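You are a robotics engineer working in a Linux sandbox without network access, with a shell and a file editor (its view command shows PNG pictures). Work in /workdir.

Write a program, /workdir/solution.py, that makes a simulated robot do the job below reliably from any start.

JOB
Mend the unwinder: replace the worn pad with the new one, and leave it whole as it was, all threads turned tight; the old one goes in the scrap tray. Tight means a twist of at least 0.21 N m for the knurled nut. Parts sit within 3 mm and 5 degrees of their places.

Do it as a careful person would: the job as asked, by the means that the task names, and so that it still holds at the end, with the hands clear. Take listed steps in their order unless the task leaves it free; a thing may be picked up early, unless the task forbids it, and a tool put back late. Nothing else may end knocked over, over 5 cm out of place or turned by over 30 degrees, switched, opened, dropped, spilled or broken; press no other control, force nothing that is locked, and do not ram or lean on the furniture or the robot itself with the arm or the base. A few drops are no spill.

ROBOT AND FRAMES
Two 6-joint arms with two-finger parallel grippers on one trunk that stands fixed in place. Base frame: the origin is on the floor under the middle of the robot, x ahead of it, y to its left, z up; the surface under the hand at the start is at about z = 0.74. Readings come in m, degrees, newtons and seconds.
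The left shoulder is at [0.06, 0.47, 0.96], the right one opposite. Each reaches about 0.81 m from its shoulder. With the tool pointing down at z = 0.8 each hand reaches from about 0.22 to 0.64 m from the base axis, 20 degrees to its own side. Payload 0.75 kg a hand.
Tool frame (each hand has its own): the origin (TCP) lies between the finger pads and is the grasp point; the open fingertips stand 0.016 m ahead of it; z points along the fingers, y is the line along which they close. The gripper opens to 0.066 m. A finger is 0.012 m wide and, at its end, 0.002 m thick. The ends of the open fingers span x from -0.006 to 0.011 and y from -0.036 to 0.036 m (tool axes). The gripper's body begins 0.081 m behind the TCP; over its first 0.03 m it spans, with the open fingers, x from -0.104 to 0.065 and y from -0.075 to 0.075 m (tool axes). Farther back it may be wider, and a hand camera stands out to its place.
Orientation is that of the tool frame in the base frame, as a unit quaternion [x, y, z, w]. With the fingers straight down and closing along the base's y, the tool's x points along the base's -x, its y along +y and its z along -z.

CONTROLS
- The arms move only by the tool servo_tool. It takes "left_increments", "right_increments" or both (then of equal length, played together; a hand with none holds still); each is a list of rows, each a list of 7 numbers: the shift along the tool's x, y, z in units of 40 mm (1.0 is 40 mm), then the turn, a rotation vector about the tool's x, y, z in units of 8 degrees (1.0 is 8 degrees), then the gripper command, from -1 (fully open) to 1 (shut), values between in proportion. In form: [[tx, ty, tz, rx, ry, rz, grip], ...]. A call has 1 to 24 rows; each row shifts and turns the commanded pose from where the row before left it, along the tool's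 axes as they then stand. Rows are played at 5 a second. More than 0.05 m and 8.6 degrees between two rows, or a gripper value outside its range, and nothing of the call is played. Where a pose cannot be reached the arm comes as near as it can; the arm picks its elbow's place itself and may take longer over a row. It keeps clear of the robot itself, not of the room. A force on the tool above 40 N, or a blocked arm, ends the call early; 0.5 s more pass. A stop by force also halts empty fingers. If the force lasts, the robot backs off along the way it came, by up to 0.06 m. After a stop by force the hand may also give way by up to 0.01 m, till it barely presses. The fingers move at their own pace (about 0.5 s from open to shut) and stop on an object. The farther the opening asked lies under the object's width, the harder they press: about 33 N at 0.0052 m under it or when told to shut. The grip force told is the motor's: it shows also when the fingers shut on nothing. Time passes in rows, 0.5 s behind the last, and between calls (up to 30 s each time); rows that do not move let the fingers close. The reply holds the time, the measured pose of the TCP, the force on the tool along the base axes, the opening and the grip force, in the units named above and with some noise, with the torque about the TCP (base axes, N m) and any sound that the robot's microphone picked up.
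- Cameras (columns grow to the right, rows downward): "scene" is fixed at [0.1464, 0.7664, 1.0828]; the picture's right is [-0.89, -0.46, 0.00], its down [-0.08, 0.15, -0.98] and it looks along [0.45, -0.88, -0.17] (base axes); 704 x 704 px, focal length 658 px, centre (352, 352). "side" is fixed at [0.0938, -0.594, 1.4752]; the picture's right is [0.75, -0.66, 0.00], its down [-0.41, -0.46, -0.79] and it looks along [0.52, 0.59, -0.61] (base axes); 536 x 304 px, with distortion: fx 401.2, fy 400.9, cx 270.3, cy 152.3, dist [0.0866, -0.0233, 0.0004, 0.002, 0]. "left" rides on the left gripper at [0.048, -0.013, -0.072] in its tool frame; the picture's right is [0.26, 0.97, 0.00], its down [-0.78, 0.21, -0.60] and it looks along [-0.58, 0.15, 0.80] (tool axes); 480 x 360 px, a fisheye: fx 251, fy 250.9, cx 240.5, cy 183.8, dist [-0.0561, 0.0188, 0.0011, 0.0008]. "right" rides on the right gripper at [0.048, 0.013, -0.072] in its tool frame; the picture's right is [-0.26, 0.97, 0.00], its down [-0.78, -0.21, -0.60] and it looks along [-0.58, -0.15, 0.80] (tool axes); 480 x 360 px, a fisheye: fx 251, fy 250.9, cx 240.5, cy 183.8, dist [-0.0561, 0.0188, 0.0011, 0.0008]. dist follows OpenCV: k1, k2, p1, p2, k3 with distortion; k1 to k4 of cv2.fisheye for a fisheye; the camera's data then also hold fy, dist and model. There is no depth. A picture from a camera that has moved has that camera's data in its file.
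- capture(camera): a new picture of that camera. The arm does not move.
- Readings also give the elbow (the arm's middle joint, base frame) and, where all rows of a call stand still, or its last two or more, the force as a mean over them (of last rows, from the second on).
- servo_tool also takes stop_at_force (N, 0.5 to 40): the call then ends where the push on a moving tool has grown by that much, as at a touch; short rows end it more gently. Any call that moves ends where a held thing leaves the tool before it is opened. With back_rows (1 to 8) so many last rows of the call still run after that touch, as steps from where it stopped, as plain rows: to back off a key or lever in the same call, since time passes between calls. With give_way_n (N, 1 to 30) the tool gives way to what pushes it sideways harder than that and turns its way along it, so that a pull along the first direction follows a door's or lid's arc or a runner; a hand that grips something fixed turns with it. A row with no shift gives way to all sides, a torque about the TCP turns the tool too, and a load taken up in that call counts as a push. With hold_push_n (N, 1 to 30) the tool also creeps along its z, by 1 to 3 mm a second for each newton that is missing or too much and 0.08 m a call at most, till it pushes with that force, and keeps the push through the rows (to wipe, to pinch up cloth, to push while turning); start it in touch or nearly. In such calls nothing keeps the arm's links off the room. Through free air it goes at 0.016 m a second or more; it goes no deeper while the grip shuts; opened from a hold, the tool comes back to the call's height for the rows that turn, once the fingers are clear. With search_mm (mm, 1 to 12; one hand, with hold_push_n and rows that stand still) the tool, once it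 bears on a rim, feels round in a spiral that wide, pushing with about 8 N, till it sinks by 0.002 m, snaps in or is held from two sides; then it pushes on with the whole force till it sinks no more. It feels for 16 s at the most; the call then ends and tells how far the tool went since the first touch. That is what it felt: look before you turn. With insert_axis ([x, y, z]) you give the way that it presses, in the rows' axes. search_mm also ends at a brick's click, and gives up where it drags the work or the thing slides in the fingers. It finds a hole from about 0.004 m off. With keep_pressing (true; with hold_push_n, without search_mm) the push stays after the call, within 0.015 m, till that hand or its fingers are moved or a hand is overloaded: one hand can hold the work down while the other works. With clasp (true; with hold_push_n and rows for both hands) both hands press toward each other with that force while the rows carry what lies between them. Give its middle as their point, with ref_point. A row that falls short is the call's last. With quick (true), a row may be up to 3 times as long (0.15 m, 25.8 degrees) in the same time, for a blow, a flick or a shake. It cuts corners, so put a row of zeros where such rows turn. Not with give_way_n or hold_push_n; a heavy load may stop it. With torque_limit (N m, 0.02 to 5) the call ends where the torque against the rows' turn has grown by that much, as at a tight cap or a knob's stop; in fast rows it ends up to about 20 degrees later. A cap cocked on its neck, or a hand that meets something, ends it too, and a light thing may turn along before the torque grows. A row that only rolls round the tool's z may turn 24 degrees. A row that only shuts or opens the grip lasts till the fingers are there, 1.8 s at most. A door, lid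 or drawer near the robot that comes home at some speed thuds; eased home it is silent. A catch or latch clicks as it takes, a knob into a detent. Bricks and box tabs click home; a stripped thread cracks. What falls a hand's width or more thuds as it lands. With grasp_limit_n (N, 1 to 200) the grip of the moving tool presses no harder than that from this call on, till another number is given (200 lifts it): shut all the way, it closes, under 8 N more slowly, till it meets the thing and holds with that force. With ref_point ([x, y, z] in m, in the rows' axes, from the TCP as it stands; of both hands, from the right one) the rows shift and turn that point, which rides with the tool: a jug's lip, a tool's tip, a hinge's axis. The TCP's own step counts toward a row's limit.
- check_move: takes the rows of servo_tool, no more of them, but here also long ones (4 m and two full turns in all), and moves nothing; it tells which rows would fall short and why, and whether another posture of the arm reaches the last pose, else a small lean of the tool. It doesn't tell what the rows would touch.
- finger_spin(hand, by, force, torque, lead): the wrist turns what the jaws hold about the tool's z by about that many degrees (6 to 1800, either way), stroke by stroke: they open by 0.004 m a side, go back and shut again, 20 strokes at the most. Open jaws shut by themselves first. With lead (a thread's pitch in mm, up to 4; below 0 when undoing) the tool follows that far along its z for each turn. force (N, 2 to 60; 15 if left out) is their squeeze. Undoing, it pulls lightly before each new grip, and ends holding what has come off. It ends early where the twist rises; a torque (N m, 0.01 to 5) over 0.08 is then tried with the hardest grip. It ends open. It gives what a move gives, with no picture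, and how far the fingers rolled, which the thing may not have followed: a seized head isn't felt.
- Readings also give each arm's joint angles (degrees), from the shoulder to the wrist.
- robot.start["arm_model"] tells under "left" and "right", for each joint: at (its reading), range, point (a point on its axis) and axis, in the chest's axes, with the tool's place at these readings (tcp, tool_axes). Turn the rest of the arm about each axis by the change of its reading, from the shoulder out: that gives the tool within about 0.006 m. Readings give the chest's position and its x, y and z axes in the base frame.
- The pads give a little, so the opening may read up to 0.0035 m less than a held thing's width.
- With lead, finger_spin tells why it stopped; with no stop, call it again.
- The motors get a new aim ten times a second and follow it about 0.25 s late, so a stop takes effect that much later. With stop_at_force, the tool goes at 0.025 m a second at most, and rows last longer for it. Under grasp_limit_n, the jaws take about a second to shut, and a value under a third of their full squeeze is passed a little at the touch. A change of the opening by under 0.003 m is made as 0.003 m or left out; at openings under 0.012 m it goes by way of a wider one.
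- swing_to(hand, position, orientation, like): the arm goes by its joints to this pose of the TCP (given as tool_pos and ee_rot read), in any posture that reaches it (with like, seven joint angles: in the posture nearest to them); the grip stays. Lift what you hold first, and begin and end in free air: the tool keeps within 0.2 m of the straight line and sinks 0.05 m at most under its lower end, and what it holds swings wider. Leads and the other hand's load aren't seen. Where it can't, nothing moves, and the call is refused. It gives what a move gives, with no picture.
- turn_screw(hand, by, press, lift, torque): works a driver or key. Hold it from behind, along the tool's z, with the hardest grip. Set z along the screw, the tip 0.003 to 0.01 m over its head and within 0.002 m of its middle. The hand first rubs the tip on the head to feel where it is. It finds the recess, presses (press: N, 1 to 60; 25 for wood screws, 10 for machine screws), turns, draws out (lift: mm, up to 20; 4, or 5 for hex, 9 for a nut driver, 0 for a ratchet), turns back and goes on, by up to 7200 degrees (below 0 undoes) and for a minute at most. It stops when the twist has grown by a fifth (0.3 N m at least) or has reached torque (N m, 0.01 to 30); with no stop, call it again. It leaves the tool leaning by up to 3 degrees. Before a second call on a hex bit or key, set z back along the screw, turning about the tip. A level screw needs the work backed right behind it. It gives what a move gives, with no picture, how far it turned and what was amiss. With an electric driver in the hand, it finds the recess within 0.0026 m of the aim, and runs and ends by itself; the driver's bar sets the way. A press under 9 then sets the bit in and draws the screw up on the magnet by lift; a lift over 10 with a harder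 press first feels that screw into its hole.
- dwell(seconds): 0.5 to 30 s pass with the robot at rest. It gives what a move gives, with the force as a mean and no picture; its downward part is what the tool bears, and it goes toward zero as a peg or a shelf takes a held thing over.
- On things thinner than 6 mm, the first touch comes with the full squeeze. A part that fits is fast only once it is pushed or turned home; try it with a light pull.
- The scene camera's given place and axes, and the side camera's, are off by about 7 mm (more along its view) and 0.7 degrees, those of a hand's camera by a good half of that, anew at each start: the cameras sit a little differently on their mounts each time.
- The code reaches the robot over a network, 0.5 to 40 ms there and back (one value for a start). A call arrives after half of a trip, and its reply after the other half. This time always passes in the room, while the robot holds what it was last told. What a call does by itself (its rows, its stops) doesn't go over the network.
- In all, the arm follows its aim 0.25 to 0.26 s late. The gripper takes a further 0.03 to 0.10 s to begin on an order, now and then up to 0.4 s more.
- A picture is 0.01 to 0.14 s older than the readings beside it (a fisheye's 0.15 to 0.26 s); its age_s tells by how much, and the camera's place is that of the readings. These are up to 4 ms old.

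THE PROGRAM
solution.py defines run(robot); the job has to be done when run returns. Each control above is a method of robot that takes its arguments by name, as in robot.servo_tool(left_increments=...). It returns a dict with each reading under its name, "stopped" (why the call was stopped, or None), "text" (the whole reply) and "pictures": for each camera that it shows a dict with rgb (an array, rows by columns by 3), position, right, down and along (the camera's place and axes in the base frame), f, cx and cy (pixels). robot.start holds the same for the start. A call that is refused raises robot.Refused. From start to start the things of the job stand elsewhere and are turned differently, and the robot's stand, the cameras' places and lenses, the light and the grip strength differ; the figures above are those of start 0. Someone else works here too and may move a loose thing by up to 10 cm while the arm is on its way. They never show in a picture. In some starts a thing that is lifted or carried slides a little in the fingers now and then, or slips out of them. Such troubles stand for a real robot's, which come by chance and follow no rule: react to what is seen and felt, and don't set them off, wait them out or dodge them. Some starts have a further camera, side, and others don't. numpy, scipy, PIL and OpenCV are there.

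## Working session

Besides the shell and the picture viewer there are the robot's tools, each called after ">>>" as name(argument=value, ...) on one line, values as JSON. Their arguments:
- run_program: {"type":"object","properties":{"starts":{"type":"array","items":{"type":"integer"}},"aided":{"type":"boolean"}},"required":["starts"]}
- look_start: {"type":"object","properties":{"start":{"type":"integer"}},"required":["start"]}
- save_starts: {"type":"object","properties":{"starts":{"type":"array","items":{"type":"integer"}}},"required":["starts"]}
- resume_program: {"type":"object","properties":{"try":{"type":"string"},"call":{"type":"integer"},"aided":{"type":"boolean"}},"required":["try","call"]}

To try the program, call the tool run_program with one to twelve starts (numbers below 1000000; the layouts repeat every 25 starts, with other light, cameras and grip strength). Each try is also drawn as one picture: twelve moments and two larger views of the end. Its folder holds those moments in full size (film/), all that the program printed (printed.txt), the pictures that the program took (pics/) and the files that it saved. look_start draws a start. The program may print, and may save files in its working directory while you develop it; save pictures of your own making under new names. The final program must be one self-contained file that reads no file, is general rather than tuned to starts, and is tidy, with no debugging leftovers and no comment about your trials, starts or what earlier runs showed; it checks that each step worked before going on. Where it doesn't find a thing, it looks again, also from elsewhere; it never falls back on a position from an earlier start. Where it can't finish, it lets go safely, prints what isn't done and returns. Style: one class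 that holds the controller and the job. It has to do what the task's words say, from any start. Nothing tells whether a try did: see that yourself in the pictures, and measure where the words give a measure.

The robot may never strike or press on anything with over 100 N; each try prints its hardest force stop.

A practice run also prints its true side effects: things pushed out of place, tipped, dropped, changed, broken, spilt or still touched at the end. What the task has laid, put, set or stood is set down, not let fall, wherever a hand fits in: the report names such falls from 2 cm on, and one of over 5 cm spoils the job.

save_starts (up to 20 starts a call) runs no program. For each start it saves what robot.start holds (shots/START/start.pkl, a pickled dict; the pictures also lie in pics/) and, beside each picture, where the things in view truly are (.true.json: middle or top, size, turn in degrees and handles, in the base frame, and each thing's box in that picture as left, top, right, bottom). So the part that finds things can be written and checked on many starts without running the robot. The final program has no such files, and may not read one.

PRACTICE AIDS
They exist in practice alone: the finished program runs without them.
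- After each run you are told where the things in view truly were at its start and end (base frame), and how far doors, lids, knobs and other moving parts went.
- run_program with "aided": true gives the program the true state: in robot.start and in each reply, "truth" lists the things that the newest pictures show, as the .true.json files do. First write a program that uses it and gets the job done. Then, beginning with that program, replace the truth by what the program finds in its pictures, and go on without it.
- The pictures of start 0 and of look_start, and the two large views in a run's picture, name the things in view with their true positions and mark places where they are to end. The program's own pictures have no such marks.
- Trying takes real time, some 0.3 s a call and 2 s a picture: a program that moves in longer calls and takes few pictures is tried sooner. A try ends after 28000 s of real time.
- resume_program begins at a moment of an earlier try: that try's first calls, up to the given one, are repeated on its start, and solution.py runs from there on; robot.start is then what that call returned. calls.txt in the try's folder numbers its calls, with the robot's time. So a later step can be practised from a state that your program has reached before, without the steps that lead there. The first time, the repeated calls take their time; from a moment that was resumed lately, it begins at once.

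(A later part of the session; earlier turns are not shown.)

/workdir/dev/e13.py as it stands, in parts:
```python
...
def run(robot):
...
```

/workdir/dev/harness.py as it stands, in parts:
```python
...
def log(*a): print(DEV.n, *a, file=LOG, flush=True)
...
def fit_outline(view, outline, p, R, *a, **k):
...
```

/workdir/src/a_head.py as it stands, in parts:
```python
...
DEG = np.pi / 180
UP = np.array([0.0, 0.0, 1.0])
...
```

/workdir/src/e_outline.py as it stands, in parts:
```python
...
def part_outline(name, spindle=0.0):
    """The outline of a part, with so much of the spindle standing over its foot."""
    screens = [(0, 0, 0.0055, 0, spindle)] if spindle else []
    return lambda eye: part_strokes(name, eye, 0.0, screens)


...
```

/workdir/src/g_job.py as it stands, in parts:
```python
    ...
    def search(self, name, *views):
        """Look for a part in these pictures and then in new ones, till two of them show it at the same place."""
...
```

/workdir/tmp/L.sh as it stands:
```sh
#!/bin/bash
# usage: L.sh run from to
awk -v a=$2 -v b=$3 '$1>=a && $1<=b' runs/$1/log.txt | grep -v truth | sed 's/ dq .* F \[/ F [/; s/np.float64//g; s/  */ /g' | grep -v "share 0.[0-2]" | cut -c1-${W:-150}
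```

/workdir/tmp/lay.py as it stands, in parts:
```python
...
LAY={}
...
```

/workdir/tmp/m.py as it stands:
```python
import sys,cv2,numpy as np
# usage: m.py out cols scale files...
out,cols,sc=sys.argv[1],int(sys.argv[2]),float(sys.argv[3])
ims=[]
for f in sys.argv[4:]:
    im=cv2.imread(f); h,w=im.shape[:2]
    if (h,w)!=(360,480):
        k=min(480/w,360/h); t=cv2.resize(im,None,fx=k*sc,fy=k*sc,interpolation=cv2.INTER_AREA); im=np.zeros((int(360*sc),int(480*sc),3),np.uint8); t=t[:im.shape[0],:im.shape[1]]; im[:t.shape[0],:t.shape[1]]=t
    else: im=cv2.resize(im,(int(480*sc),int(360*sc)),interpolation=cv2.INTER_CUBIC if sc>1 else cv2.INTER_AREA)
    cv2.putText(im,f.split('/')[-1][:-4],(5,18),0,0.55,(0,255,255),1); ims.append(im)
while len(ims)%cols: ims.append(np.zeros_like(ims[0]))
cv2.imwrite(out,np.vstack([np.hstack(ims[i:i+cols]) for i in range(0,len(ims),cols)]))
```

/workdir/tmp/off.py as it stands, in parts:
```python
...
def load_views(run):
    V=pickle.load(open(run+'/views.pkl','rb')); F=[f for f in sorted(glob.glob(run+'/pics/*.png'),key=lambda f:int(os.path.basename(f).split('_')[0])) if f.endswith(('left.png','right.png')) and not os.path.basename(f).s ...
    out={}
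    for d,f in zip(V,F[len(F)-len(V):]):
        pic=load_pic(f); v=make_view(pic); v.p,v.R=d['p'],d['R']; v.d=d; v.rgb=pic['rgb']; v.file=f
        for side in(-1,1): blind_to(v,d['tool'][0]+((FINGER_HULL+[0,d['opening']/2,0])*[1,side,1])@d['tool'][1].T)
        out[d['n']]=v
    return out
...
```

```bash
cd /workdir; cat tmp/lay.py | head -30; python3 - <<'E'
import sys; sys.path.insert(0,'tmp')
from lay import LAY
for s in range(25): print(s, {k:(list(map(lambda v:round(v,3),v)) if hasattr(v,'__len__') else v) for k,v in LAY[s].items()} if isinstance(LAY[s],dict) else LAY[s])
E
for r in runs/019_*; do echo == $r; awk '/>> (move)/{name=$4" "$5} />> check_load/{f=1;next} f&&/ fit /{print name, $0} /<< check_load/{f=0}' $r/log.txt | sed 's/  */ /g; s/fit v[0-9_]*.jpg fit_part//' | cut -c1-140; done
```

```text
import pickle,json,glob,numpy as np
LAY={}
for s in range(40):
    th={}
    for f in glob.glob(f'/workdir/shots/{s}/pics/*.true.json'):
        for t in json.load(open(f))['things']:
            if 'centre' in t or t['name'] not in th: th[t['name']]=t
    LAY[s]=th
if __name__=='__main__':
  for s,th in LAY.items():
    c=th['knurled nut']; p=th['new pad']['centre']; t=th['scrap tray']; t=t.get('centre',t.get('top')); l=th.get('leaflet')
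    print(s,'unw',c['centre'][:2],c['yaw'],'pad',p[:2],'tray',t[:2],'leaf',(l['centre'][:2],l['yaw'],l['size']) if l else None,[n for n in th if n not in ('new pad','worn pad','reel plate','bonding tape reel','reel cheek','knurled nut','scrap tray','leaflet')])
== runs/019_start0
nut left 157  n 57 share 0.83 p [399.95 161.16 875.05] moved [-0.65 1.14 1.63] [-0.74 -0.79 0. ]
cheek left 188  n 72 share 0.99 p [491.66 249.44 869.56] moved [0.53 0.6 0.9 ] [-0.04 0.15 -0. ]
reel left 225  n 74 share 0.95 p [320.5 120.85 873.5 ] moved [0.13 0.14 0.92] [0.31 0.12 0. ]
plate left 256  n 66 share 0.88 p [450.4 366.42 868.44] moved [-0.65 0.06 0.74] [ 0.05 -0.43 0.01]
worn pad 289  n 77 share 0.96 p [341.99 11.13 867.69] moved [ 0.45 0.31 -1.66] [2.44 0.86 0.03]
worn pad 320  n 72 share 0.90 p [ 573.66 -256.13 867.76] moved [0. 0.1 0.1] [ 0.07 0.24 -0. ]
new pad 358  n 74 share 0.94 p [518.08 95.89 853.87] moved [-0.92 -1.32 0.82] [ 0.24 0.05 -0. ]
new pad 398  n 45 share 0.58 p [380.68 237.99 874.71] moved [-0.47 0.08 -1.17] [2.68 1.39 0.01]
new pad 435  n 68 share 0.86 p [518.6 96.99 852.57] moved [-0.95 -1.62 0.31] [0.3 0.28 0. ]
new pad 447  n 74 share 0.94 p [519.06 99.22 851.41] moved [-0.04 0.06 0.16] [0.92 1.02 0. ]
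plate left 497  n 72 share 0.96 p [519.23 98.92 854.7 ] moved [-0.42 0.1 0.64] [ 0.07 0.01 -0. ]
reel left 550  n 69 share 0.90 p [518.96 97.73 853.38] moved [0.29 0.37 0.44] [-0.1 -0.06 -0. ]
cheek left 592  n 75 share 1.00 p [519.19 97.68 852.54] moved [-0.06 0.04 0.13] [ 0.27 0.24 -0. ]
nut left 665  n 62 share 0.89 p [518.13 98.46 853.75] moved [-1.48 0.33 1.23] [-1.45 -0.75 0. ]
nut left 675  n 61 share 0.87 p [517.87 98.2 850.48] moved [-0.12 0.02 0.16] [-0.43 -0.04 0. ]
nut left 686  n 65 share 0.93 p [518.38 97.84 852.66] moved [ 0.16 -0.09 -0.24] [-0.05 0.07 0. ]
nut left 696  n 62 share 0.89 p [518.74 98.79 850.86] moved [ 0.07 -0.04 -0.07] [-0.01 0.12 0. ]
== runs/019_start1
nut right 161  n 59 share 0.83 p [361.47 -98.93 874.36] moved [0.19 0.62 0.94] [-0.11 -0.32 -0. ]
cheek right 191  n 71 share 0.97 p [ 272.2 -138.8 871.43] moved [-0.33 0.56 1.12] [-0.42 0.01 -0.01]
reel right 224  n 78 share 0.99 p [ 390.99 -257.74 872.36] moved [0.42 0.06 0.99] [-0.31 0.04 -0. ]
plate right 256  n 69 share 0.93 p [ 407.69 -643.88 859.7 ] moved [ 0.5 -0.65 0.55] [-0.12 -0.07 -0. ]
worn pad 290  n 74 share 0.91 p [ 427.41 -411.98 871.98] moved [ 2.21 0.68 -0.5 ] [0.43 0.09 0.01]
new pad 330  n 20 share 0.25 p [362.92 11.8 869.07] moved [1.02 0.63 0.42] [ 0.07 -0.7 -0. ]
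new pad 363  n 66 share 0.82 p [493.74 -67.18 854.23] moved [-0.04 -0.18 0.49] [-0.43 0.1 -0. ]
plate right 415  n 69 share 0.92 p [494.64 -67. 853.12] moved [-0.1 -0.6 1.29] [ 0.31 -0.09 0. ]
reel right 467  n 78 share 1.00 p [494.26 -68.57 850.38] moved [-0.89 0.48 0.31] [-0.45 -0.06 0. ]
cheek right 512  n 75 share 1.00 p [494.58 -68.6 853.15] moved [ 0.24 -0.02 0.04] [-0.44 0.04 0. ]
nut right 553  n 60 share 0.85 p [492.95 -68.24 853.09] moved [-0.24 -0.45 0.23] [-0.12 0.32 -0. ]
== runs/019_start10
nut left 140  n 61 share 0.90 p [333.21 118.95 874.97] moved [0.05 1.13 1.62] [0.57 0.28 0. ]
cheek left 170  n 72 share 0.96 p [409.99 317.64 868.96] moved [0.24 0.55 0.97] [-0.22 0.09 -0. ]
reel left 208  n 75 share 0.96 p [339.13 198.86 871.42] moved [-0.54 0.01 1. ] [ 0.02 -0.03 0. ]
plate left 241  n 67 share 0.89 p [330.15 10.39 865.75] moved [-0.32 0.66 0.98] [-0.4 -0.11 -0. ]
worn pad 271  n 77 share 0.97 p [262.72 70.86 872.86] moved [ 1.41 -0.35 0.57] [-0.37 0.37 -0.01]
worn pad 310  n 71 share 0.89 p [ 539.23 -239.49 866.02] moved [-0.07 -0.44 0.37] [-0.13 0.23 0. ]
new pad 347  n 68 share 0.87 p [463.57 104.94 855.59] moved [0.11 0.95 1.15] [ 0.76 0.22 -0. ]
plate left 395  n 69 share 0.92 p [463.09 104.3 855.39] moved [-0.27 0.13 1.08] [-0.06 -0.06 -0. ]
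reel left 444  n 75 share 0.96 p [463.58 106.1 855.19] moved [-0.25 0.51 0.35] [ 0.07 0.05 -0. ]
cheek left 485  n 71 share 0.95 p [464. 104.88 855.87] moved [-0.21 0.12 0.74] [ 0.21 -0.08 -0. ]
nut left 528  n 58 share 0.84 p [462.11 104.59 854.98] moved [-0.71 0.5 0.5 ] [ 0.26 0.28 -0. ]
== runs/019_start3
nut left 139  n 65 share 0.89 p [413.2 130.84 872.88] moved [ 0.37 -0.23 1.07] [ 0.15 -0.35 0. ]
cheek left 172  n 72 share 0.99 p [491.09 337.19 869.98] moved [ 0.46 -0.17 0.7 ] [-0.08 0.3 -0. ]
cheek left 189  n 71 share 0.96 p [310.87 153.5 861.18] moved [-0.06 0.19 -3.73] [0.63 0.74 0. ]
reel left 222  n 76 share 0.97 p [460.98 446.04 869.43] moved [-0.38 -0.46 0.77] [0.22 0.16 0. ]
plate left 257  n 68 share 0.92 p [401.29 664.89 861.93] moved [-0.82 -0.09 0.6 ] [ 0.57 0.23 -0. ]
worn pad 292  n 67 share 0.87 p [359.92 9.66 872.21] moved [ 0.05 -0.69 -0.13] [0.27 0.74 0. ]
worn pad 327  n 77 share 0.96 p [ 646.81 -192.24 865.12] moved [ 0.99 -0.16 -0.69] [ 0.1 -0.03 0. ]
worn pad 360  n 70 share 0.88 p [ 645.19 -190.29 865.38] moved [ 0.7 0.43 -3.05] [ 0.27 -1.32 -0.02]
new pad 403  n 74 share 0.90 p [543.06 145.74 854.56] moved [0.6 0.1 0.63] [ 0.09 0.21 -0. ]
plate left 463  n 74 share 1.00 p [542.41 145.86 854.97] moved [-0.43 0.26 0.81] [-0.33 -0.13 0. ]
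reel left 514  n 74 share 0.94 p [543.64 147.19 854.63] moved [0.13 0.87 0.62] [0.07 0.32 0. ]
cheek left 558  n 22 share 0.30 p [540.36 146.19 853.6 ] moved [-1.35 0.83 1.64] [ 0.19 -0.18 0. ]
cheek left 562  n 20 share 0.27 p [310.42 150.04 869.56] moved [-1.17 1.02 1.63] [-0.13 -0.2 -0. ]
cheek left 580  n 18 share 0.25 p [542.04 146.39 854.5 ] moved [-1.59 0.29 1.64] [ 0.11 -0.15 -0. ]
cheek left 605  n 72 share 0.99 p [542.88 145.4 854.96] moved [0.38 0. 0.72] [-0.01 0.33 -0. ]
nut left 644  n 61 share 0.84 p [542.13 146.84 855.87] moved [-0.75 0.4 1.42] [-0.45 -0.09 -0. ]
== runs/019_start4
nut left 139  n 68 share 0.96 p [361.18 171.8 874.26] moved [0.17 0.48 0.86] [ 0.17 0.21 -0. ]
cheek left 172  n 71 share 0.95 p [440.79 289.31 868.15] moved [-0.11 0.34 0.31] [ 0.1 -0.04 -0. ]
reel left 206  n 77 share 0.99 p [273.42 140.04 868.59] moved [-0.64 0.22 1.14] [0.18 0.26 0. ]
plate left 239  n 70 share 0.93 p [360.97 58.64 866.42] moved [-0.25 0.2 0.87] [-0.1 0.09 -0. ]
worn pad 268  n 73 share 0.91 p [280.78 -19.51 867.5 ] moved [ 0.23 -0.12 -0.17] [-0.55 -0.12 -0.01]
worn pad 301  n 69 share 0.85 p [ 559.85 -202.16 864.92] moved [-1. 1.5 0.12] [-0.26 0.21 0.01]
new pad 350  n 73 share 0.90 p [491.56 140.27 855.58] moved [-0.44 -0.83 0.95] [-0.27 -0.02 -0. ]
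plate left 405  n 70 share 0.93 p [490.84 143.31 853.34] moved [-0.17 -0.67 1.21] [-0.08 -0.27 -0. ]
reel left 454  n 75 share 0.96 p [490.19 142.85 854.98] moved [-0.99 -0.29 0.34] [0.17 0.27 0. ]
cheek left 496  n 68 share 0.92 p [492.09 142.1 855.57] moved [-0.18 0.25 0.56] [-0.01 0.34 -0. ]
nut left 540  n 62 share 0.90 p [489.75 142.28 853.54] moved [-1.13 -0.04 1.29] [0.44 0.72 0. ]
== runs/019_start5
nut left 141  n 63 share 0.91 p [379.79 129.12 871.8 ] moved [-0.97 0.86 2.49] [-1.38 -0.4 -0.01]
cheek left 173  n 72 share 1.00 p [283.26 140.41 868.45] moved [ 0.38 -0.23 0.46] [ 0. 0.23 -0. ]
reel left 212  n 72 share 0.92 p [431.64 327.38 865.13] moved [ 0.21 -0.25 -2.7 ] [-0.34 -1.36 0.02]
plate left 245  n 63 share 0.85 p [361.5 220.08 865.43] moved [-0.04 -0.01 0.4 ] [-0.02 -0.41 0. ]
worn pad 278  n 73 share 0.91 p [351.75 20.65 868.29] moved [ 0.84 0.27 -0.1 ] [-0.73 0.08 -0. ]
worn pad 309  n 72 share 0.90 p [ 595.51 -146.92 867.71] moved [ 0.28 -0.7 0.25] [-0.36 0.62 0. ]
new pad 344  n 62 share 0.78 p [491.86 200.05 854.45] moved [-0.36 -0.95 0.63] [ 0.28 0.48 -0.01]
plate left 400  n 71 share 0.97 p [490.23 202.35 852.52] moved [-1.11 1.23 1.29] [-0.03 0.06 0. ]
reel left 448  n 75 share 0.97 p [493. 201.72 854.86] moved [0.07 0.62 0.41] [-0.05 0.16 -0. ]
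cheek left 486  n 72 share 0.99 p [491.73 199.51 852.62] moved [-0.71 -1.01 0.62] [-0.04 0.29 -0. ]
nut left 530  n 59 share 0.87 p [490.8 202.16 853.36] moved [-0.67 0.1 1.32] [-0.74 -0.63 0. ]
== runs/019_start7
nut left 124  n 62 share 0.90 p [372.32 209.43 875.73] moved [-0.03 0.54 1.48] [ 0.37 -0.53 0.01]
cheek left 155  n 69 share 0.93 p [333.23 110.46 869.25] moved [0.12 1.03 0.7 ] [-0.18 -0.02 -0. ]
reel left 188  n 77 share 0.99 p [398.94 277.13 871.56] moved [-0.7 -0.31 1.04] [ 0. -0.15 0. ]
plate left 222  n 68 share 0.91 p [311.86 -18.46 863.52] moved [-0.47 -0.08 0.74] [-0.39 -0.28 -0.01]
worn pad 249  n 78 share 0.97 p [263.78 58.33 871.39] moved [ 1.73 -0.37 0.3 ] [-1.07 0.17 -0.01]
worn pad 299  n 74 share 0.93 p [ 584.43 -197.59 866.69] moved [-0.36 1.27 0.51] [-0.52 0.52 0.01]
new pad 345  n 76 share 0.95 p [484.7 140.13 855.44] moved [-0.72 -0.35 0.46] [ 0.06 -0.06 -0. ]
plate left 394  n 67 share 0.89 p [485.94 140.98 854.22] moved [-0.46 -0.16 0.48] [ 0.06 -0.3 -0. ]
reel left 440  n 77 share 0.99 p [485.07 143.75 851.23] moved [-0.12 0.55 0.72] [-0.04 -0.08 -0. ]
cheek left 476  n 68 share 0.91 p [484.1 142.15 853.83] moved [0.33 0.14 0.27] [ 0.18 -0.02 -0. ]
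nut left 518  n 62 share 0.89 p [486.77 141.45 856.16] moved [-0.42 0.2 1.26] [ 0.32 -0.19 0. ]
== runs/019_start9
nut left 137  n 58 share 0.83 p [400.62 212.12 876.8 ] moved [-0.96 1.01 2.1 ] [-0.65 -0.16 -0.01]
cheek left 170  n 72 share 0.99 p [429.91 306.97 869.26] moved [0.29 0.02 0.83] [-0.07 0.31 -0.01]
reel left 207  n 77 share 0.97 p [322.82 178.11 873.74] moved [ 0.01 -0.18 0.83] [-0.16 0.32 -0.01]
plate left 242  n 72 share 0.96 p [351.93 10.72 865.96] moved [ 0.5 -0.37 0.2 ] [-0.23 -0.54 -0. ]
worn pad 276  n 76 share 0.95 p [272.7 -42.28 868.72] moved [ 1.08 -1.93 0.04] [-0.83 0.68 -0. ]
worn pad 311  n 76 share 0.94 p [ 587.6 -234.88 864.41] moved [ 0.03 -0.12 0.29] [-0.26 0.43 0. ]Traceback (most recent call last):
  File "<stdin>", line 3, in <module>
  File "<stdin>", line 3, in <lambda>
TypeError: type str doesn't define __round__ method
```

```bash
cd /workdir; python3 tmp/lay.py | head -25 | cut -c1-170; W=170 tmp/L.sh 019_start3 548 606 | grep -v glide; ls runs/019_start1/v33*; cat tmp/v.py tmp/bench.py
```

```text
0 unw [0.522, 0.099] -84.0 pad [0.441, 0.047] tray [0.578, -0.247] leaf None []
1 unw [0.497, -0.066] -105.0 pad [0.478, 0.11] tray [0.427, -0.409] leaf ([0.689, -0.22], -97.0, [0.42, 0.193, 0.265]) []
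2 unw [0.494, 0.123] -84.0 pad [0.399, 0.029] tray [0.553, -0.223] leaf None []
3 unw [0.542, 0.14] -78.0 pad [0.396, 0.279] tray [0.637, -0.197] leaf None []
4 unw [0.496, 0.142] -82.0 pad [0.592, 0.196] tray [0.567, -0.202] leaf ([0.742, 0.292], -85.0, [0.42, 0.193, 0.265]) []
5 unw [0.495, 0.2] -77.0 pad [0.543, 0.327] tray [0.593, -0.136] leaf None []
6 unw [0.416, 0.246] -59.0 pad [0.493, 0.293] tray [0.612, -0.044] leaf ([0.676, 0.471], -55.0, [0.42, 0.193, 0.265]) []
7 unw [0.485, 0.142] -76.0 pad [0.484, 0.293] tray [0.587, -0.193] leaf ([0.702, 0.156], -78.0, [0.42, 0.193, 0.265]) []
8 unw [0.483, 0.104] -82.0 pad [0.39, 0.127] tray [0.551, -0.24] leaf None []
9 unw [0.479, 0.095] -75.0 pad [0.247, 0.099] tray [0.587, -0.239] leaf ([0.749, 0.157], -72.0, [0.42, 0.193, 0.265]) []
10 unw [0.467, 0.109] -80.0 pad [0.424, 0.212] tray [0.55, -0.231] leaf None []
11 unw [0.471, 0.084] -79.0 pad [0.402, 0.332] tray [0.555, -0.256] leaf None []
12 unw [0.497, 0.104] -85.0 pad [0.426, 0.245] tray [0.547, -0.243] leaf None []
13 unw [0.509, 0.089] -75.0 pad [0.507, 0.181] tray [0.617, -0.244] leaf None []
14 unw [0.506, 0.163] -77.0 pad [0.397, 0.252] tray [0.601, -0.175] leaf None []
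15 unw [0.529, 0.127] -86.0 pad [0.539, 0.246] tray [0.575, -0.221] leaf None []
16 unw [0.506, 0.171] -82.0 pad [0.422, 0.26] tray [0.571, -0.173] leaf None []
17 unw [0.49, 0.087] -85.0 pad [0.463, 0.209] tray [0.543, -0.259] leaf None []
18 unw [0.477, 0.164] -77.0 pad [0.538, 0.272] tray [0.575, -0.173] leaf None []
19 unw [0.519, 0.118] -88.0 pad [0.529, 0.206] tray [0.552, -0.231] leaf None []
20 unw [0.489, 0.147] -80.0 pad [0.598, 0.176] tray [0.571, -0.194] leaf None []
21 unw [0.538, 0.203] -83.0 pad [0.531, 0.321] tray [0.602, -0.142] leaf None []
22 unw [0.368, 0.343] -53.0 pad [0.287, 0.262] tray [0.594, 0.074] leaf ([0.492, 0.5], -63.0, [0.42, 0.193, 0.265]) []
23 unw [0.487, 0.131] -80.0 pad [0.397, 0.168] tray [0.57, -0.209] leaf ([0.747, 0.16], -63.0, [0.42, 0.193, 0.265]) []
24 unw [0.538, 0.155] -82.0 pad [0.485, 0.313] tray [0.605, -0.189] leaf None []
548 press p [313.15 146.1 772.47] moved [-0.27 -0.52 -4.15] lag [-0.01 0.09 0.32] F [-4.0, 4.0, 3.5]
549 press p [312.52 145.14 768.76] moved [-0.62 -0.96 -3.71] lag [-0.46 -0.75 0.44] F [-2.8, 3.2, 3.6]
550 press p [311.63 145.45 764.53] moved [-0.9 0.31 -4.23] lag [-1.19 -0.32 0.06] F [-3.4, 5.9, 4.3]
550 feel True to [312.81 145.77 764.47] short [-1.19 -0.32 0.06]
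552 settle True calls 2 err [ 0.4 -0.51 0.33] [-0.01 -0.25 -0.75]
553 jaws left p [313.39 145.34 763.81] z [ 7.35 -9.6 -56. ] q [ 52.13 27.77 115.4 1.28 24.19 -2.33] F [-0.5, -0.6, 6.7] T [0.38, -0.07, 0.0] op 0.0224 32.8
553 << close_on True
554 << pick_up None
554 >> slip_on left t=673
556 settle True calls 1 err [-0.26 -1.08 -1.56] [-0.24 0.34 -0.23]
556 >> check_load left t=677
558 fit v558_0.jpg fit_part n 22 share 0.30 p [540.36 146.19 853.6 ] moved [-1.35 0.83 1.64] [ 0.19 -0.18 0. ]
558 << check_load False
559 >> park left t=680
559 >> free_spot left cheek False t=680
559 << free_spot [310. 150. 740.]
560 >> check_load left t=682
562 << check_load False
562 >> set_down left [311.33 148.62 763.66] t=684
564 settle True calls 1 err [ 1.51 -1.17 0.92] [-0.26 -0.38 -0.12]
565 press p [312.16 146.86 790.57] moved [-0.69 -0.59 -4.02] lag [-0.57 -0.69 -0.44] F [-4.6, 5.2, 1.6]
566 press p [312.02 147.39 787. ] moved [-0.13 0.53 -3.57] lag [-0.57 -0.26 -0.43] F [-0.6, -0.7, 2.7]
567 press p [311.77 147.5 782.77] moved [-0.25 0.11 -4.23] lag [-0.7 -0.24 -1.09] F [-0.6, 0.6, 3.8]
568 press p [312.01 147.59 779.19] moved [ 0.24 0.09 -3.58] lag [-0.33 -0.25 -1.09] F [-1.3, 1.1, 3.4]
569 press p [312.2 147.67 776.08] moved [ 0.19 0.08 -3.1 ] lag [-0.02 -0.27 -0.62] F [-1.1, 0.8, 3.5]
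570 press p [312.45 147.2 772.57] moved [ 0.25 -0.47 -3.51] lag [ 0.35 -0.84 -0.55] F [0.1, 1.0, 2.9]
571 press p [313.34 146.06 771.81] moved [ 0.89 -1.14 -0.76] lag [ 1.37 -2.08 2.26] F [-1.0, 1.2, 12.1]
572 feel False to [311.33 148.62 751.66] short [ 1.95 -2.76 20.37]
573 press p [314.55 143.78 771.79] moved [ 1.27 -2.08 -0.24] lag [ 1.6 -2.54 3.15] F [-1.9, 2.3, 12.9]
574 press p [315.07 142.91 771.89] moved [ 0.51 -0.87 0.1 ] lag [ 2.43 -3.87 6.64] F [-1.9, 5.0, 19.1]
575 feel False to [311.33 148.62 751.66] short [ 3.58 -5.87 20.32]
576 << set_down False
576 << park False
576 << slip_on False
576 >> slip_on left t=700
578 settle True calls 1 err [ 1.43 0.02 -0.85] [-0.4 0.07 -0.04]
578 >> check_load left t=704
580 << check_load False
581 LOST stopped in row 4 (left hand): the held thing left the tool; the commanded pose is now the measured one | clock: 706.9 / left_tool_pos: [0.5454, 0.1408, 0.8872] /
581 >> recover cheek t=707
582 jaws left p [546.34 146.7 889.28] z [ 9.91 -6.56 -56.05] q [33.79 43.31 57.27 0.96 67.16 -1.8 ] F [-4.8, 4.5, -2.0] T [-0.15, -0.06, 0.02] op 0.0497 0.1
583 >> is_seated cheek t=710
583 >> height_on_spindle cheek 0.06799999999999995 t=710
585 fit v585_0.jpg fit_part n 63 share 0.98 p [541.74 146.36 809.44] moved [-0.55 0.1 0.41] [0.03 0.67 0. ]
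585 << height_on_spindle 0.06674827314362664
585 << is_seated True
585 << recover None
585 >> pull_off cheek t=711
586 jaws left p [545.85 147.03 924.98] z [ 9.96 -6.63 -56.03] q [33.78 41.8 53.17 1. 72.7 -1.82] F [3.0, -1.4, -5.7] T [-0.13, -0.25, -0.01] op 0.0497 0.0
588 settle True calls 1 err [-0.17 1.03 0.03] [-0.15 -0.03 -0.12]
590 fit v590_0.jpg sight_spindle n 66 share 1.00 p [541.95 146.4 740.92] moved [-0.91 0.57 1.2 ] [-0.05 -0.03 -0.05]
590 >> close_on left cheek [541.95 146.4 808.92] -0.5911737860485777 0.20943951023931956 t=715
594 settle True calls 4 err [-0.91 -0.32 -1.42] [0.35 0.53 0.56]
595 press p [542.6 144.28 840.62] moved [ 0.56 -1.14 -6.41] lag [ 0.1 -1.3 0.48] F [1.9, -0.9, 3.1]
596 press p [543.52 143.78 835.39] moved [ 0.92 -0.49 -5.22] lag [ 0.57 -1.95 2.15] F [1.9, 0.0, 3.5]
596 feel True to [542.95 145.73 833.24] short [ 0.57 -1.95 2.15]
599 settle True calls 3 err [-0.68 -0.5 -0.33] [ 0.2 0.07 -0.37]
600 jaws left p [542.79 146.06 832.1 ] z [ 9.72 -6.59 -56.08] q [34. 46.41 62.73 1.07 58.72 -2. ] F [-0.9, 0.5, 0.1] T [0.17, 0.05, -0.01] op 0.0227 33.1
600 << close_on True
601 << pull_off None
601 >> slip_on left t=726
603 settle True calls 1 err [ 0.46 -0.73 0.73] [-0.41 -0.3 0.14]
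603 >> check_load left t=729
605 fit v605_0.jpg fit_part n 72 share 0.99 p [542.88 145.4 854.96] moved [0.38 0. 0.72] [-0.01 0.33 -0. ]
605 << check_load True
605 >> find_entry left [542.28 146.07 868.38] t=730
runs/019_start1/v330_0.jpg
import sys
exec(open('/workdir/tmp/off.py').read())
ims=[]; C={}
for a in sys.argv[1:]:
    r,n=a.split(':'); V=C.setdefault(r,None) or load_views('/workdir/runs/'+r); C[r]=V
    im=np.ascontiguousarray(V[int(n)].rgb[...,::-1]); cv2.putText(im,a,(5,15),0,0.5,(0,255,255),1); ims.append(im)
while len(ims)%3: ims.append(ims[0]*0)
cv2.imwrite('/workdir/tmp/a.png',np.vstack([np.hstack(ims[i:i+3]) for i in range(0,len(ims),3)]))
import sys,re; sys.path.insert(0,'/workdir/tmp')
exec(open('/workdir/tmp/off.py').read())
from lay import LAY
from multiprocessing import Pool
def cases(run):
    s=int(run.split('start')[-1]); V=load_views(run); ly={'new pad':np.r_[LAY[s%25]['new pad']['centre'][:2],BENCH]}; last=None; cur=None; out=[]; done=set()
    for l in open(run+'/log.txt'):
        n=int(l.split()[0])
        for k in sorted(V):
            if k<n and k not in done:
                done.add(k)
                if k>33:
                    for name,p in ly.items(): out.append((V[k],name,p.copy()))
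        m=re.search(r'fit_part n \d+ share (\S+) p \[(.*?)\]',l)
        if m and float(m[1])>0.6:
            last=np.array(m[2].split(),float)/1e3
            if cur=='new pad' and 'new pad' in ly and last[2]<0.745: ly[cur]=last
        m=re.search(r'>> (move|pick_up \w+) (worn pad|new pad|plate|reel|cheek|nut)',l)
        if m: cur=m[2]
        if '<< park True' in l: ly[cur]=last
        if '>> close_on' in l: ly.pop(cur,None)
    return out
def visible(v,name,p):
    px=project(v,p+circle(PARTS[name].body[0][0],0.01,24)[0])
    return (sample(v.blind,px,1.0)<0.5).mean()>0.9 and unit(v.p-p)[2]>0.5 and np.linalg.norm(v.p-p)<0.33
def job(run):
    res=[]
    for v,name,p in cases(run):
        if len(sys.argv)>2 and name not in sys.argv[2].split(','): continue
        vis=visible(v,name,p)
        f=spot_part(v,name,np.r_[p[:2]+[0.05,-0.03],BENCH],0.2,rise=0.002)
        res.append((name,vis,'none' if not f else 'hit' if apart(f.p,p)<0.016 else 'FALSE',run,v.d['n'],None if not f else f.p*1e3,None if not f else f.share,np.linalg.norm(v.p-p)))
    return res
if __name__=='__main__':
    R=sum(Pool(6).map(job,sorted(glob.glob('/workdir/runs/'+sys.argv[1]))),[])
    from collections import Counter
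    for k,c in sorted(Counter(r[:3] for r in R).items()): print(k,c)
    for r in R:
        if r[2]=='FALSE' or (r[1] and r[2]=='none'): print(r[0],r[2],r[3][-11:],r[4],r[5],r[6],'%.2f'%r[7])
```

```bash
cd /workdir; python3 tmp/m.py tmp/a.png 2 0.8 runs/019_start1/v330_0.jpg runs/019_start3/v558_0.jpg runs/019_start0/v398_0.jpg runs/019_start5/v141_0.jpg; W=170 tmp/L.sh 019_start1 318 345 | grep -v glide; cat tmp/off.py
```

```text
318 fit v318_0.jpg fit_part n 85 share 0.89 p [474.27 110.8 740.44] moved [-0.34 -0.1 0.44] [-0.16 -0.09 -0. ]
318 >> close_on left new pad [474.27 110.8 740.44] -0.7151772089844097 0.20943951023931956 t=397
319 settle True calls 1 err [0.87 0.04 1.01] [-0.18 -0.29 0.07]
320 press p [474.12 110.66 765.65] moved [-1.94 0.61 -8.32] lag [-1.5 0.63 -1.31] F [-7.5, 7.4, 3.2]
321 press p [474.23 110.16 760.06] moved [ 0.11 -0.5 -5.59] lag [-0.96 0.15 0.1 ] F [-6.5, 5.3, 3.6]
321 feel True to [475.19 110.01 759.96] short [-0.96 0.15 0.1 ]
325 settle True calls 4 err [ 0.91 -0.33 1.25] [-0.27 -0.18 0.01]
326 jaws left p [479.34 113.18 760.23] z [ 9.21 -8.07 -55.97] q [41.17 47.19 77.05 -1.87 42.19 -0.28] F [-3.4, 4.4, 5.5] T [0.21, -0.02, 0.0] op 0.0494 18.9
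326 << close_on True
327 << pick_up None
327 >> park left t=409
327 >> free_spot left new pad True t=409
327 << free_spot [360. 10. 740.]
328 >> check_load left t=411
330 << check_load False
330 >> set_down left [365.53 10.86 759.79] t=412
332 settle True calls 1 err [ 0.24 -0.41 0.42] [-0.43 -0.15 0.14]
333 press p [364.6 12.15 782.85] moved [-1.17 1.7 -7.36] lag [-1.13 1.64 -1.3 ] F [-4.7, 8.9, 3.0]
334 press p [363.57 13.71 775.37] moved [-1.03 1.56 -7.48] lag [-2.13 3.14 -2.72] F [-3.5, 4.9, 4.0]
335 press p [364.63 13.41 768.86] moved [ 1.06 -0.3 -6.51] lag [-1.04 2.78 -3.17] F [-2.1, 3.3, 2.8]
336 press p [365.44 11.28 763.84] moved [ 0.81 -2.13 -5.02] lag [-0.19 0.6 -2.14] F [2.7, -3.2, 2.6]
337 press p [365.85 11.4 759.31] moved [ 0.41 0.12 -4.53] lag [ 0.25 0.66 -0.61] F [-1.0, 1.7, 5.3]
338 press p [366.27 10.54 759.26] moved [ 0.43 -0.86 -0.05] lag [ 0.71 -0.27 5.4 ] F [-2.1, 3.7, 12.6]
339 feel False to [365.53 10.86 747.79] short [ 0.5 -0.23 11.57]
340 jaws left p [362.95 8.8 759.47] z [ 6.27 -10.31 -56.01] q [57.38 47.58 76.4 -1.5 42.64 -0.29] F [-2.8, 2.3, 3.5] T [-0.03, -0.31, 0.06] op 0.066 0.0
341 << set_down True
343 fit v343_0.jpg fit_part n 80 share 0.83 p [364.38 13.11 739.93] moved [ 0.38 -0.89 -0.07] [-0.17 -0.1 -0. ]
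343 << park True
343 >> pick_up right new pad t=426
343 >> plan_grasp right new pad [364.38 13.11 739.93] t=426
343 << plan_grasp ((1.008638137172529), 0.20943951023931956)
import glob,pickle,json,time,os
exec(''.join(open('/workdir/src/'+f).read() for f in ('a_head.py','d_parts.py','b_geom.py','c_vision.py','e_outline.py')))
np.set_printoptions(precision=2,suppress=True,linewidth=200)
def load_pic(f):
    j=json.load(open(f[:-4]+'.json')); j['rgb']=cv2.imread(f)[...,::-1]; return j
def load_views(run):
    V=pickle.load(open(run+'/views.pkl','rb')); F=[f for f in sorted(glob.glob(run+'/pics/*.png'),key=lambda f:int(os.path.basename(f).split('_')[0])) if f.endswith(('left.png','right.png')) and not os.path.basename(f).startswith('000_')]
    out={}
    for d,f in zip(V,F[len(F)-len(V):]):
        pic=load_pic(f); v=make_view(pic); v.p,v.R=d['p'],d['R']; v.d=d; v.rgb=pic['rgb']; v.file=f
        for side in(-1,1): blind_to(v,d['tool'][0]+((FINGER_HULL+[0,d['opening']/2,0])*[1,side,1])@d['tool'][1].T)
        out[d['n']]=v
    return out
def truth(v,name):
    t=[t for t in v.d['truth'] or [] if t['name']==name]; return t[0] if t else None
def draw(v,items,scale=2):
    im=cv2.resize(np.ascontiguousarray(v.rgb[...,::-1]),None,fx=scale,fy=scale,interpolation=cv2.INTER_CUBIC)
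    for ol,p,R in items:
        _,px,nr,ins=trace(v,ol,p,R)
        if not len(px): continue
        off,found=find_edges(v,px,nr,ins,2)
        for u,o,f in zip(px,off,found): cv2.circle(im,tuple(np.round((u+.5)*scale-.5).astype(int)),1,(0,255,0) if f and abs(o)<1 else (0,0,255),-1)
    return im
```

View /workdir/tmp/a.png

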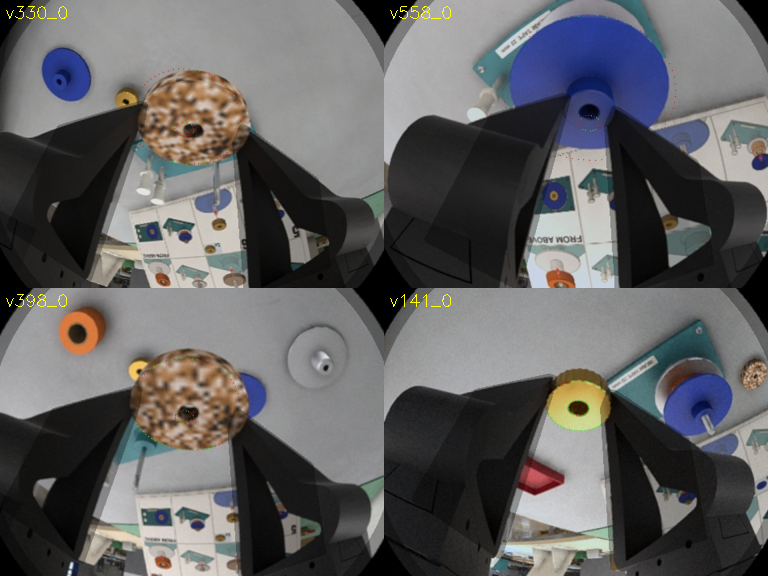

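```bash
cd /workdir; cat > tmp/bl.py <<'E'
import sys,re; sys.path.insert(0,'/workdir/tmp')
exec(open('/workdir/tmp/off.py').read())
from multiprocessing import Pool
def job(run):
    V=load_views(run); out=[]; f=False
    for l in open(run+'/log.txt'):
        m=re.search(r'>> (move) (worn pad|new pad|plate|reel|cheek|nut)',l)
        if m: cur=m[2]
        if '>> check_load' in l: f=True
        m=re.search(r'^(\d+).*fit_part n \d+ share (\S+) p \[(.*?)\] moved \[(.*?)\]',l)
        if m and f:
            f=False; p=(np.array(m[3].split(),float)-np.array(m[4].split(),float))/1e3; v=V[int(m[1])]
            o='%s %s %-8s'%(run[-11:],m[1],cur)
            for s in (0,4,8):
                fit=fit_outline(v,part_outline(cur),p-s*1e-3*UP,np.eye(3),[0.003,0.003,0.002],1.5*DEG,(6,4,3,2,2))
                o+=' | %2d %.2f %s %.1f'%(fit.count,fit.share,(fit.p-p)*1e3,np.arccos(fit.R[2,2])/DEG)
            out.append(o)
    return out
if __name__=='__main__':
    for r in Pool(6).map(job,sorted(glob.glob('/workdir/runs/'+sys.argv[1]))): print('\n'.join(r))
E
python3 tmp/bl.py '019_start[0135]' | sed 's/  */ /g'
```

```text
/019_start0 157 nut | 57 0.83 [-0.76 1.25 1.73] 1.7 | 55 0.80 [-0.38 0.97 1.36] 2.3 | 29 0.41 [-1.93 2.34 -6.23] 1.6
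/019_start0 188 cheek | 73 0.99 [0.52 0.59 0.92] 0.5 | 73 0.99 [0.53 0.59 0.89] 0.5 | 13 0.17 [ 0.11 -1.22 -8.32] 1.3
/019_start0 225 reel | 73 0.95 [0.15 0.11 0.86] 0.4 | 33 0.41 [ 1.49 -1.85 -5.12] 1.1 | 11 0.14 [ 2.04 -2.51 -10.64] 0.4
/019_start0 256 plate | 66 0.88 [-0.72 0.14 0.83] 1.2 | 64 0.85 [-0.4 -0.17 0.32] 1.6 | 29 0.37 [ 1.28 0.84 -9.07] 0.6
/019_start0 289 worn pad | 77 0.96 [ 0.41 0.36 -1.57] 2.4 | 77 0.96 [ 0.47 0.28 -1.71] 2.3 | 21 0.25 [ 1.72 -0.59 -8.21] 0.3
/019_start0 320 worn pad | 74 0.93 [-0.04 0.09 0.16] 0.8 | 58 0.72 [ 0.9 -0.21 -0.96] 1.0 | 20 0.24 [ 0.62 -0.32 -9.42] 0.7
/019_start0 358 new pad | 73 0.92 [-0.88 -1.35 0.76] 0.2 | 45 0.54 [ 2.31 -2.35 -7.08] 2.1 | 27 0.32 [ 1.03 -1.26 -9.14] 1.2
/019_start0 398 new pad | 48 0.61 [-1.06 0.74 -0.2 ] 3.0 | 43 0.54 [-1.61 1.18 -1.17] 2.2 | 44 0.55 [-2.43 0.9 -6.49] 1.8
/019_start0 435 new pad | 73 0.90 [-0.97 -1.61 0.31] 0.6 | 50 0.63 [-0.1 -1.31 -1.19] 2.9 | 30 0.35 [ 0.64 -0.74 -8.93] 0.5
/019_start0 447 new pad | 69 0.86 [ 0.08 0.03 -0. ] 1.2 | 52 0.64 [ 0.58 0.2 -1.37] 2.7 | 34 0.41 [-0.66 0.99 -7.61] 1.9
/019_start0 497 plate | 72 0.96 [-0.42 0.1 0.64] 0.6 | 72 0.96 [-0.4 0.09 0.62] 0.6 | 36 0.47 [ 0.92 -0.32 -7.73] 1.5
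/019_start0 550 reel | 70 0.91 [0.29 0.38 0.45] 0.2 | 31 0.40 [ 1.97 -0.24 -4.14] 1.0 | 18 0.23 [ 3.14 -1.52 -10.65] 2.6
/019_start0 592 cheek | 73 1.00 [-0.09 0.04 0.18] 0.2 | 73 1.00 [-0.05 0.04 0.12] 0.2 | 13 0.17 [ 1.83 -1.03 -11.43] 0.7
/019_start0 665 nut | 59 0.87 [-1.42 0.3 1.18] 1.4 | 58 0.85 [-0.94 -0.01 0.69] 1.9 | 34 0.47 [-2.14 1.1 -7.2 ] 1.5
/019_start0 675 nut | 60 0.88 [-0.04 -0.03 0.09] 0.2 | 8 0.11 [ 1.28 0.42 -4.96] 0.2 | 31 0.42 [-1.21 0.71 -7.6 ] 0.8
/019_start0 686 nut | 61 0.90 [ 0.2 -0.1 -0.28] 0.1 | 11 0.16 [-0.09 0.39 -3.3 ] 0.3 | 32 0.44 [-1.46 0.47 -7.75] 0.3
/019_start0 696 nut | 61 0.88 [ 0.04 -0.03 -0.04] 0.5 | 10 0.14 [-0.85 1.7 -3.41] 0.3 | 29 0.40 [-1.53 0.84 -6.83] 0.7
/019_start1 161 nut | 64 0.89 [0.16 0.6 0.97] 0.9 | 9 0.12 [-0.12 -0.33 -3.87] 0.4 | 39 0.53 [-1.54 -0.48 -6.48] 1.3
/019_start1 191 cheek | 71 0.97 [-0.34 0.56 1.12] 1.1 | 36 0.48 [ 0. 1.22 -3.98] 1.8 | 27 0.35 [ 1.7 2. -11.33] 1.6
/019_start1 224 reel | 79 1.00 [0.4 0.04 1.02] 1.1 | 33 0.41 [ 2.38 0.64 -4.12] 0.2 | 12 0.15 [ 2.61 0.29 -9.89] 0.5
/019_start1 256 plate | 69 0.93 [ 0.38 -0.58 0.65] 1.4 | 36 0.47 [ 0.62 -1.45 -6.59] 1.5 | 33 0.43 [ 1.34 -2.07 -9.36] 0.6
/019_start1 290 worn pad | 70 0.86 [ 2.03 0.69 -0.27] 1.2 | 38 0.45 [ 0.68 -0.76 -5.29] 0.8 | 31 0.36 [ 0.4 -0.17 -7.89] 1.4
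/019_start1 330 new pad | 27 0.34 [ 0.7 -0.69 -0.17] 1.3 | 33 0.38 [ 1.36 -0.84 -5.03] 1.8 | 40 0.46 [ 2.23 -0.84 -8.89] 1.0
/019_start1 363 new pad | 64 0.80 [ 0.1 -0.06 0.26] 0.5 | 46 0.56 [ 0.33 0.16 -1.16] 1.7 | 32 0.38 [ 1.2 -0.17 -9.9 ] 1.7
/019_start1 415 plate | 65 0.87 [-0.19 -0.69 1.38] 0.6 | 44 0.56 [-0.35 -0.03 -1.8 ] 2.4 | 32 0.41 [ 0.47 0.69 -8.41] 0.6
/019_start1 467 reel | 79 1.00 [-0.91 0.47 0.34] 1.0 | 33 0.40 [ 0.66 1.13 -4.37] 1.6 | 30 0.37 [ 1.85 1.87 -7.32] 0.8
/019_start1 512 cheek | 75 1.00 [ 0.23 -0.02 0.04] 1.5 | 75 1.00 [ 0.25 -0.01 0.01] 1.5 | 15 0.19 [ 1.44 0.9 -10.43] 0.7
/019_start1 553 nut | 65 0.93 [-1.13 -0.97 1.19] 0.6 | 65 0.92 [-0.46 -0.5 0.48] 1.2 | 37 0.50 [-1.85 -1.39 -7.56] 0.2
/019_start3 139 nut | 64 0.88 [ 0.24 -0.14 1.19] 0.8 | 15 0.20 [ 0.01 1.1 -5.23] 0.4 | 30 0.42 [-1. 0.47 -7.72] 0.6
/019_start3 172 cheek | 72 0.99 [ 0.46 -0.17 0.7 ] 0.8 | 72 0.99 [ 0.48 -0.17 0.67] 0.8 | 16 0.21 [ 1.03 1.27 -9.84] 1.4
/019_start3 189 cheek | 70 0.95 [-0.04 0.2 -3.75] 1.3 | 70 0.95 [-0.03 0.18 -3.79] 1.3 | 70 0.95 [-0.02 0.17 -3.82] 1.3
/019_start3 222 reel | 76 0.97 [-0.41 -0.46 0.79] 0.9 | 32 0.41 [ 1.12 -0.06 -3.42] 1.3 | 28 0.34 [ 3.37 1.25 -11.48] 2.7
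/019_start3 257 plate | 67 0.91 [-0.81 -0.08 0.6 ] 0.9 | 67 0.91 [-0.8 -0.07 0.57] 0.9 | 38 0.50 [-0.4 0.02 -7.54] 2.6
/019_start3 292 worn pad | 69 0.88 [ 0.04 -0.68 -0.11] 0.6 | 55 0.70 [ 0.34 -0.74 -2.37] 3.8 | 24 0.29 [ 1.01 -1.28 -10.23] 1.3
/019_start3 327 worn pad | 71 0.89 [ 0.61 -0.24 -0.21] 3.0 | 74 0.91 [ 0.86 -0.2 -0.52] 3.4 | 21 0.25 [ 1.99 0.1 -10.16] 1.4
/019_start3 360 worn pad | 67 0.83 [ 0.38 0.35 -2.68] 4.9 | 72 0.89 [ 0.57 0.39 -2.91] 5.1 | 40 0.49 [ 0.54 0.16 -5.18] 0.8
/019_start3 403 new pad | 76 0.93 [0.55 0.12 0.71] 0.3 | 32 0.39 [ 2.44 -0.05 -4.74] 0.7 | 34 0.40 [ 2.11 -0.09 -10.03] 1.0
/019_start3 463 plate | 73 0.97 [-0.39 0.26 0.77] 0.3 | 73 0.97 [-0.4 0.24 0.75] 0.4 | 24 0.32 [ 0.38 -0.7 -7.86] 0.6
/019_start3 514 reel | 73 0.92 [0.14 0.89 0.65] 0.1 | 72 0.91 [0.21 0.85 0.54] 0.2 | 27 0.33 [ 2.38 -0.39 -7.15] 1.4
/019_start3 558 cheek | 23 0.31 [-1.35 0.9 1.7 ] 0.2 | 72 0.95 [-0.12 0.26 -8.08] 0.9 | 72 0.95 [-0.1 0.26 -8.12] 0.9
/019_start3 562 cheek | 18 0.24 [-1.1 1.03 1.29] 0.5 | 76 1.00 [ 0.23 0.28 -8.12] 0.9 | 76 1.00 [ 0.24 0.27 -8.15] 0.9
/019_start3 580 cheek | 18 0.24 [-1.46 0.28 1.44] 0.8 | 72 0.95 [-0.26 0.52 -7.81] 1.2 | 72 0.95 [-0.24 0.51 -7.84] 1.2
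/019_start3 605 cheek | 72 0.99 [0.39 0. 0.7 ] 0.4 | 72 0.99 [0.41 0. 0.67] 0.4 | 14 0.18 [ 0.4 -1.3 -9.74] 1.4
/019_start3 644 nut | 65 0.89 [-0.44 0.37 1.13] 0.3 | 20 0.27 [-0.51 -0.42 -0.83] 0.6 | 31 0.43 [-2.36 0.59 -6.61] 1.0
/019_start5 141 nut | 64 0.93 [-0.98 0.84 2.47] 1.5 | 19 0.26 [ 0.93 -1.42 -4.72] 1.8 | 38 0.52 [-0.62 1.28 -8.67] 1.0
/019_start5 173 cheek | 72 1.00 [ 0.38 -0.22 0.46] 0.6 | 36 0.49 [ 1.36 0.1 -2.93] 3.5 | 23 0.31 [ 1.73 -1.64 -10.98] 0.3
/019_start5 212 reel | 70 0.90 [ 0.17 -0.2 -2.63] 1.8 | 70 0.90 [ 0.22 -0.21 -2.71] 1.8 | 33 0.41 [ 2.03 -0.25 -8.46] 1.9
/019_start5 245 plate | 64 0.88 [ 0.08 -0.07 0.27] 1.3 | 64 0.88 [-0.03 -0.02 0.34] 1.3 | 37 0.49 [ 0.81 0.03 -8.75] 0.6
/019_start5 278 worn pad | 75 0.94 [ 0.83 0.31 -0.02] 0.2 | 58 0.72 [ 0.77 0.37 -2.02] 4.1 | 47 0.56 [ 1.05 -0.81 -9.59] 1.2
/019_start5 309 worn pad | 72 0.89 [ 0.29 -0.69 0.22] 0.8 | 74 0.91 [ 0.38 -0.66 0.1 ] 0.7 | 23 0.27 [ 1.11 -0.19 -9.31] 0.9
/019_start5 344 new pad | 63 0.79 [-0.4 -0.92 0.76] 0.4 | 46 0.55 [ 1.32 -1.73 -5.06] 2.6 | 37 0.44 [ 0.92 -0.4 -9.39] 1.0
/019_start5 400 plate | 70 0.96 [-1. 1.25 1.19] 0.5 | 69 0.95 [-0.96 1.25 1.14] 0.5 | 26 0.35 [-0.59 0.12 -7.7 ] 1.2
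/019_start5 448 reel | 74 0.95 [0.06 0.58 0.4 ] 0.3 | 32 0.41 [ 1.54 0.22 -4.42] 0.6 | 34 0.42 [ 2.16 -0.16 -7.28] 1.8
/019_start5 486 cheek | 71 0.99 [-0.69 -1.01 0.59] 0.3 | 45 0.62 [ 0.13 -0.47 -1.56] 2.8 | 24 0.32 [ 1.05 -1.38 -10.85] 0.8
/019_start5 530 nut | 58 0.85 [-0.59 0.06 1.26] 0.7 | 29 0.39 [ 2.54 -1.14 -6.11] 1.3 | 28 0.38 [-2. 0.4 -7.95] 0.8
```

```bash
cd /workdir; grep -H "LOST" runs/*/log.txt | cut -c1-260; ls runs | tr '\n' ' '
```

```text
runs/018_start0/log.txt:600 LOST stopped in row 2 (right hand): the held thing left the tool; the commanded pose is now the measured one | clock: 758.0 / left_tool_pos: [0.3338, 0.1274, 0.9302] / left_ee_rot: [0.409, 0.912, -0.022, -0.016] / left_force: [-5.9,
runs/018_start1/log.txt:262 LOST stopped in row 6 (right hand): the held thing left the tool; the commanded pose is now the measured one | clock: 274.0 / left_tool_pos: [0.3071, 0.3758, 1.0005] / left_ee_rot: [0.222, 0.975, 0.01, 0.023] / left_force: [-0.1, 0.
runs/019_start0/log.txt:638 LOST stopped in row 6 (left hand): the held thing left the tool; the commanded pose is now the measured one | clock: 745.0 / left_tool_pos: [0.4115, 0.1592, 0.8052] / left_ee_rot: [0.316, 0.942, -0.057, 0.092] / left_force: [-2.6, 2
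runs/019_start3/log.txt:581 LOST stopped in row 4 (left hand): the held thing left the tool; the commanded pose is now the measured one | clock: 706.9 / left_tool_pos: [0.5454, 0.1408, 0.8872] / left_ee_rot: [0.3, 0.948, -0.038, 0.1] / left_force: [-4.6, 2.6, 
003_start0 004_start0 004_start1 004_start8 005_start0 005_start1 005_start11 005_start3 006_start8 007_start8 008_start8 009_start8 010_start8 011_start8 012_start8 013_start8 014_start8 015_start8 016_start8 017_start2 017_start6 018_start0 018_start1 018_start2 018_start3 018_start4 018_start6 019_start0 019_start1 019_start10 019_start3 019_start4 019_start5 019_start7 019_start9 020_start9 
```

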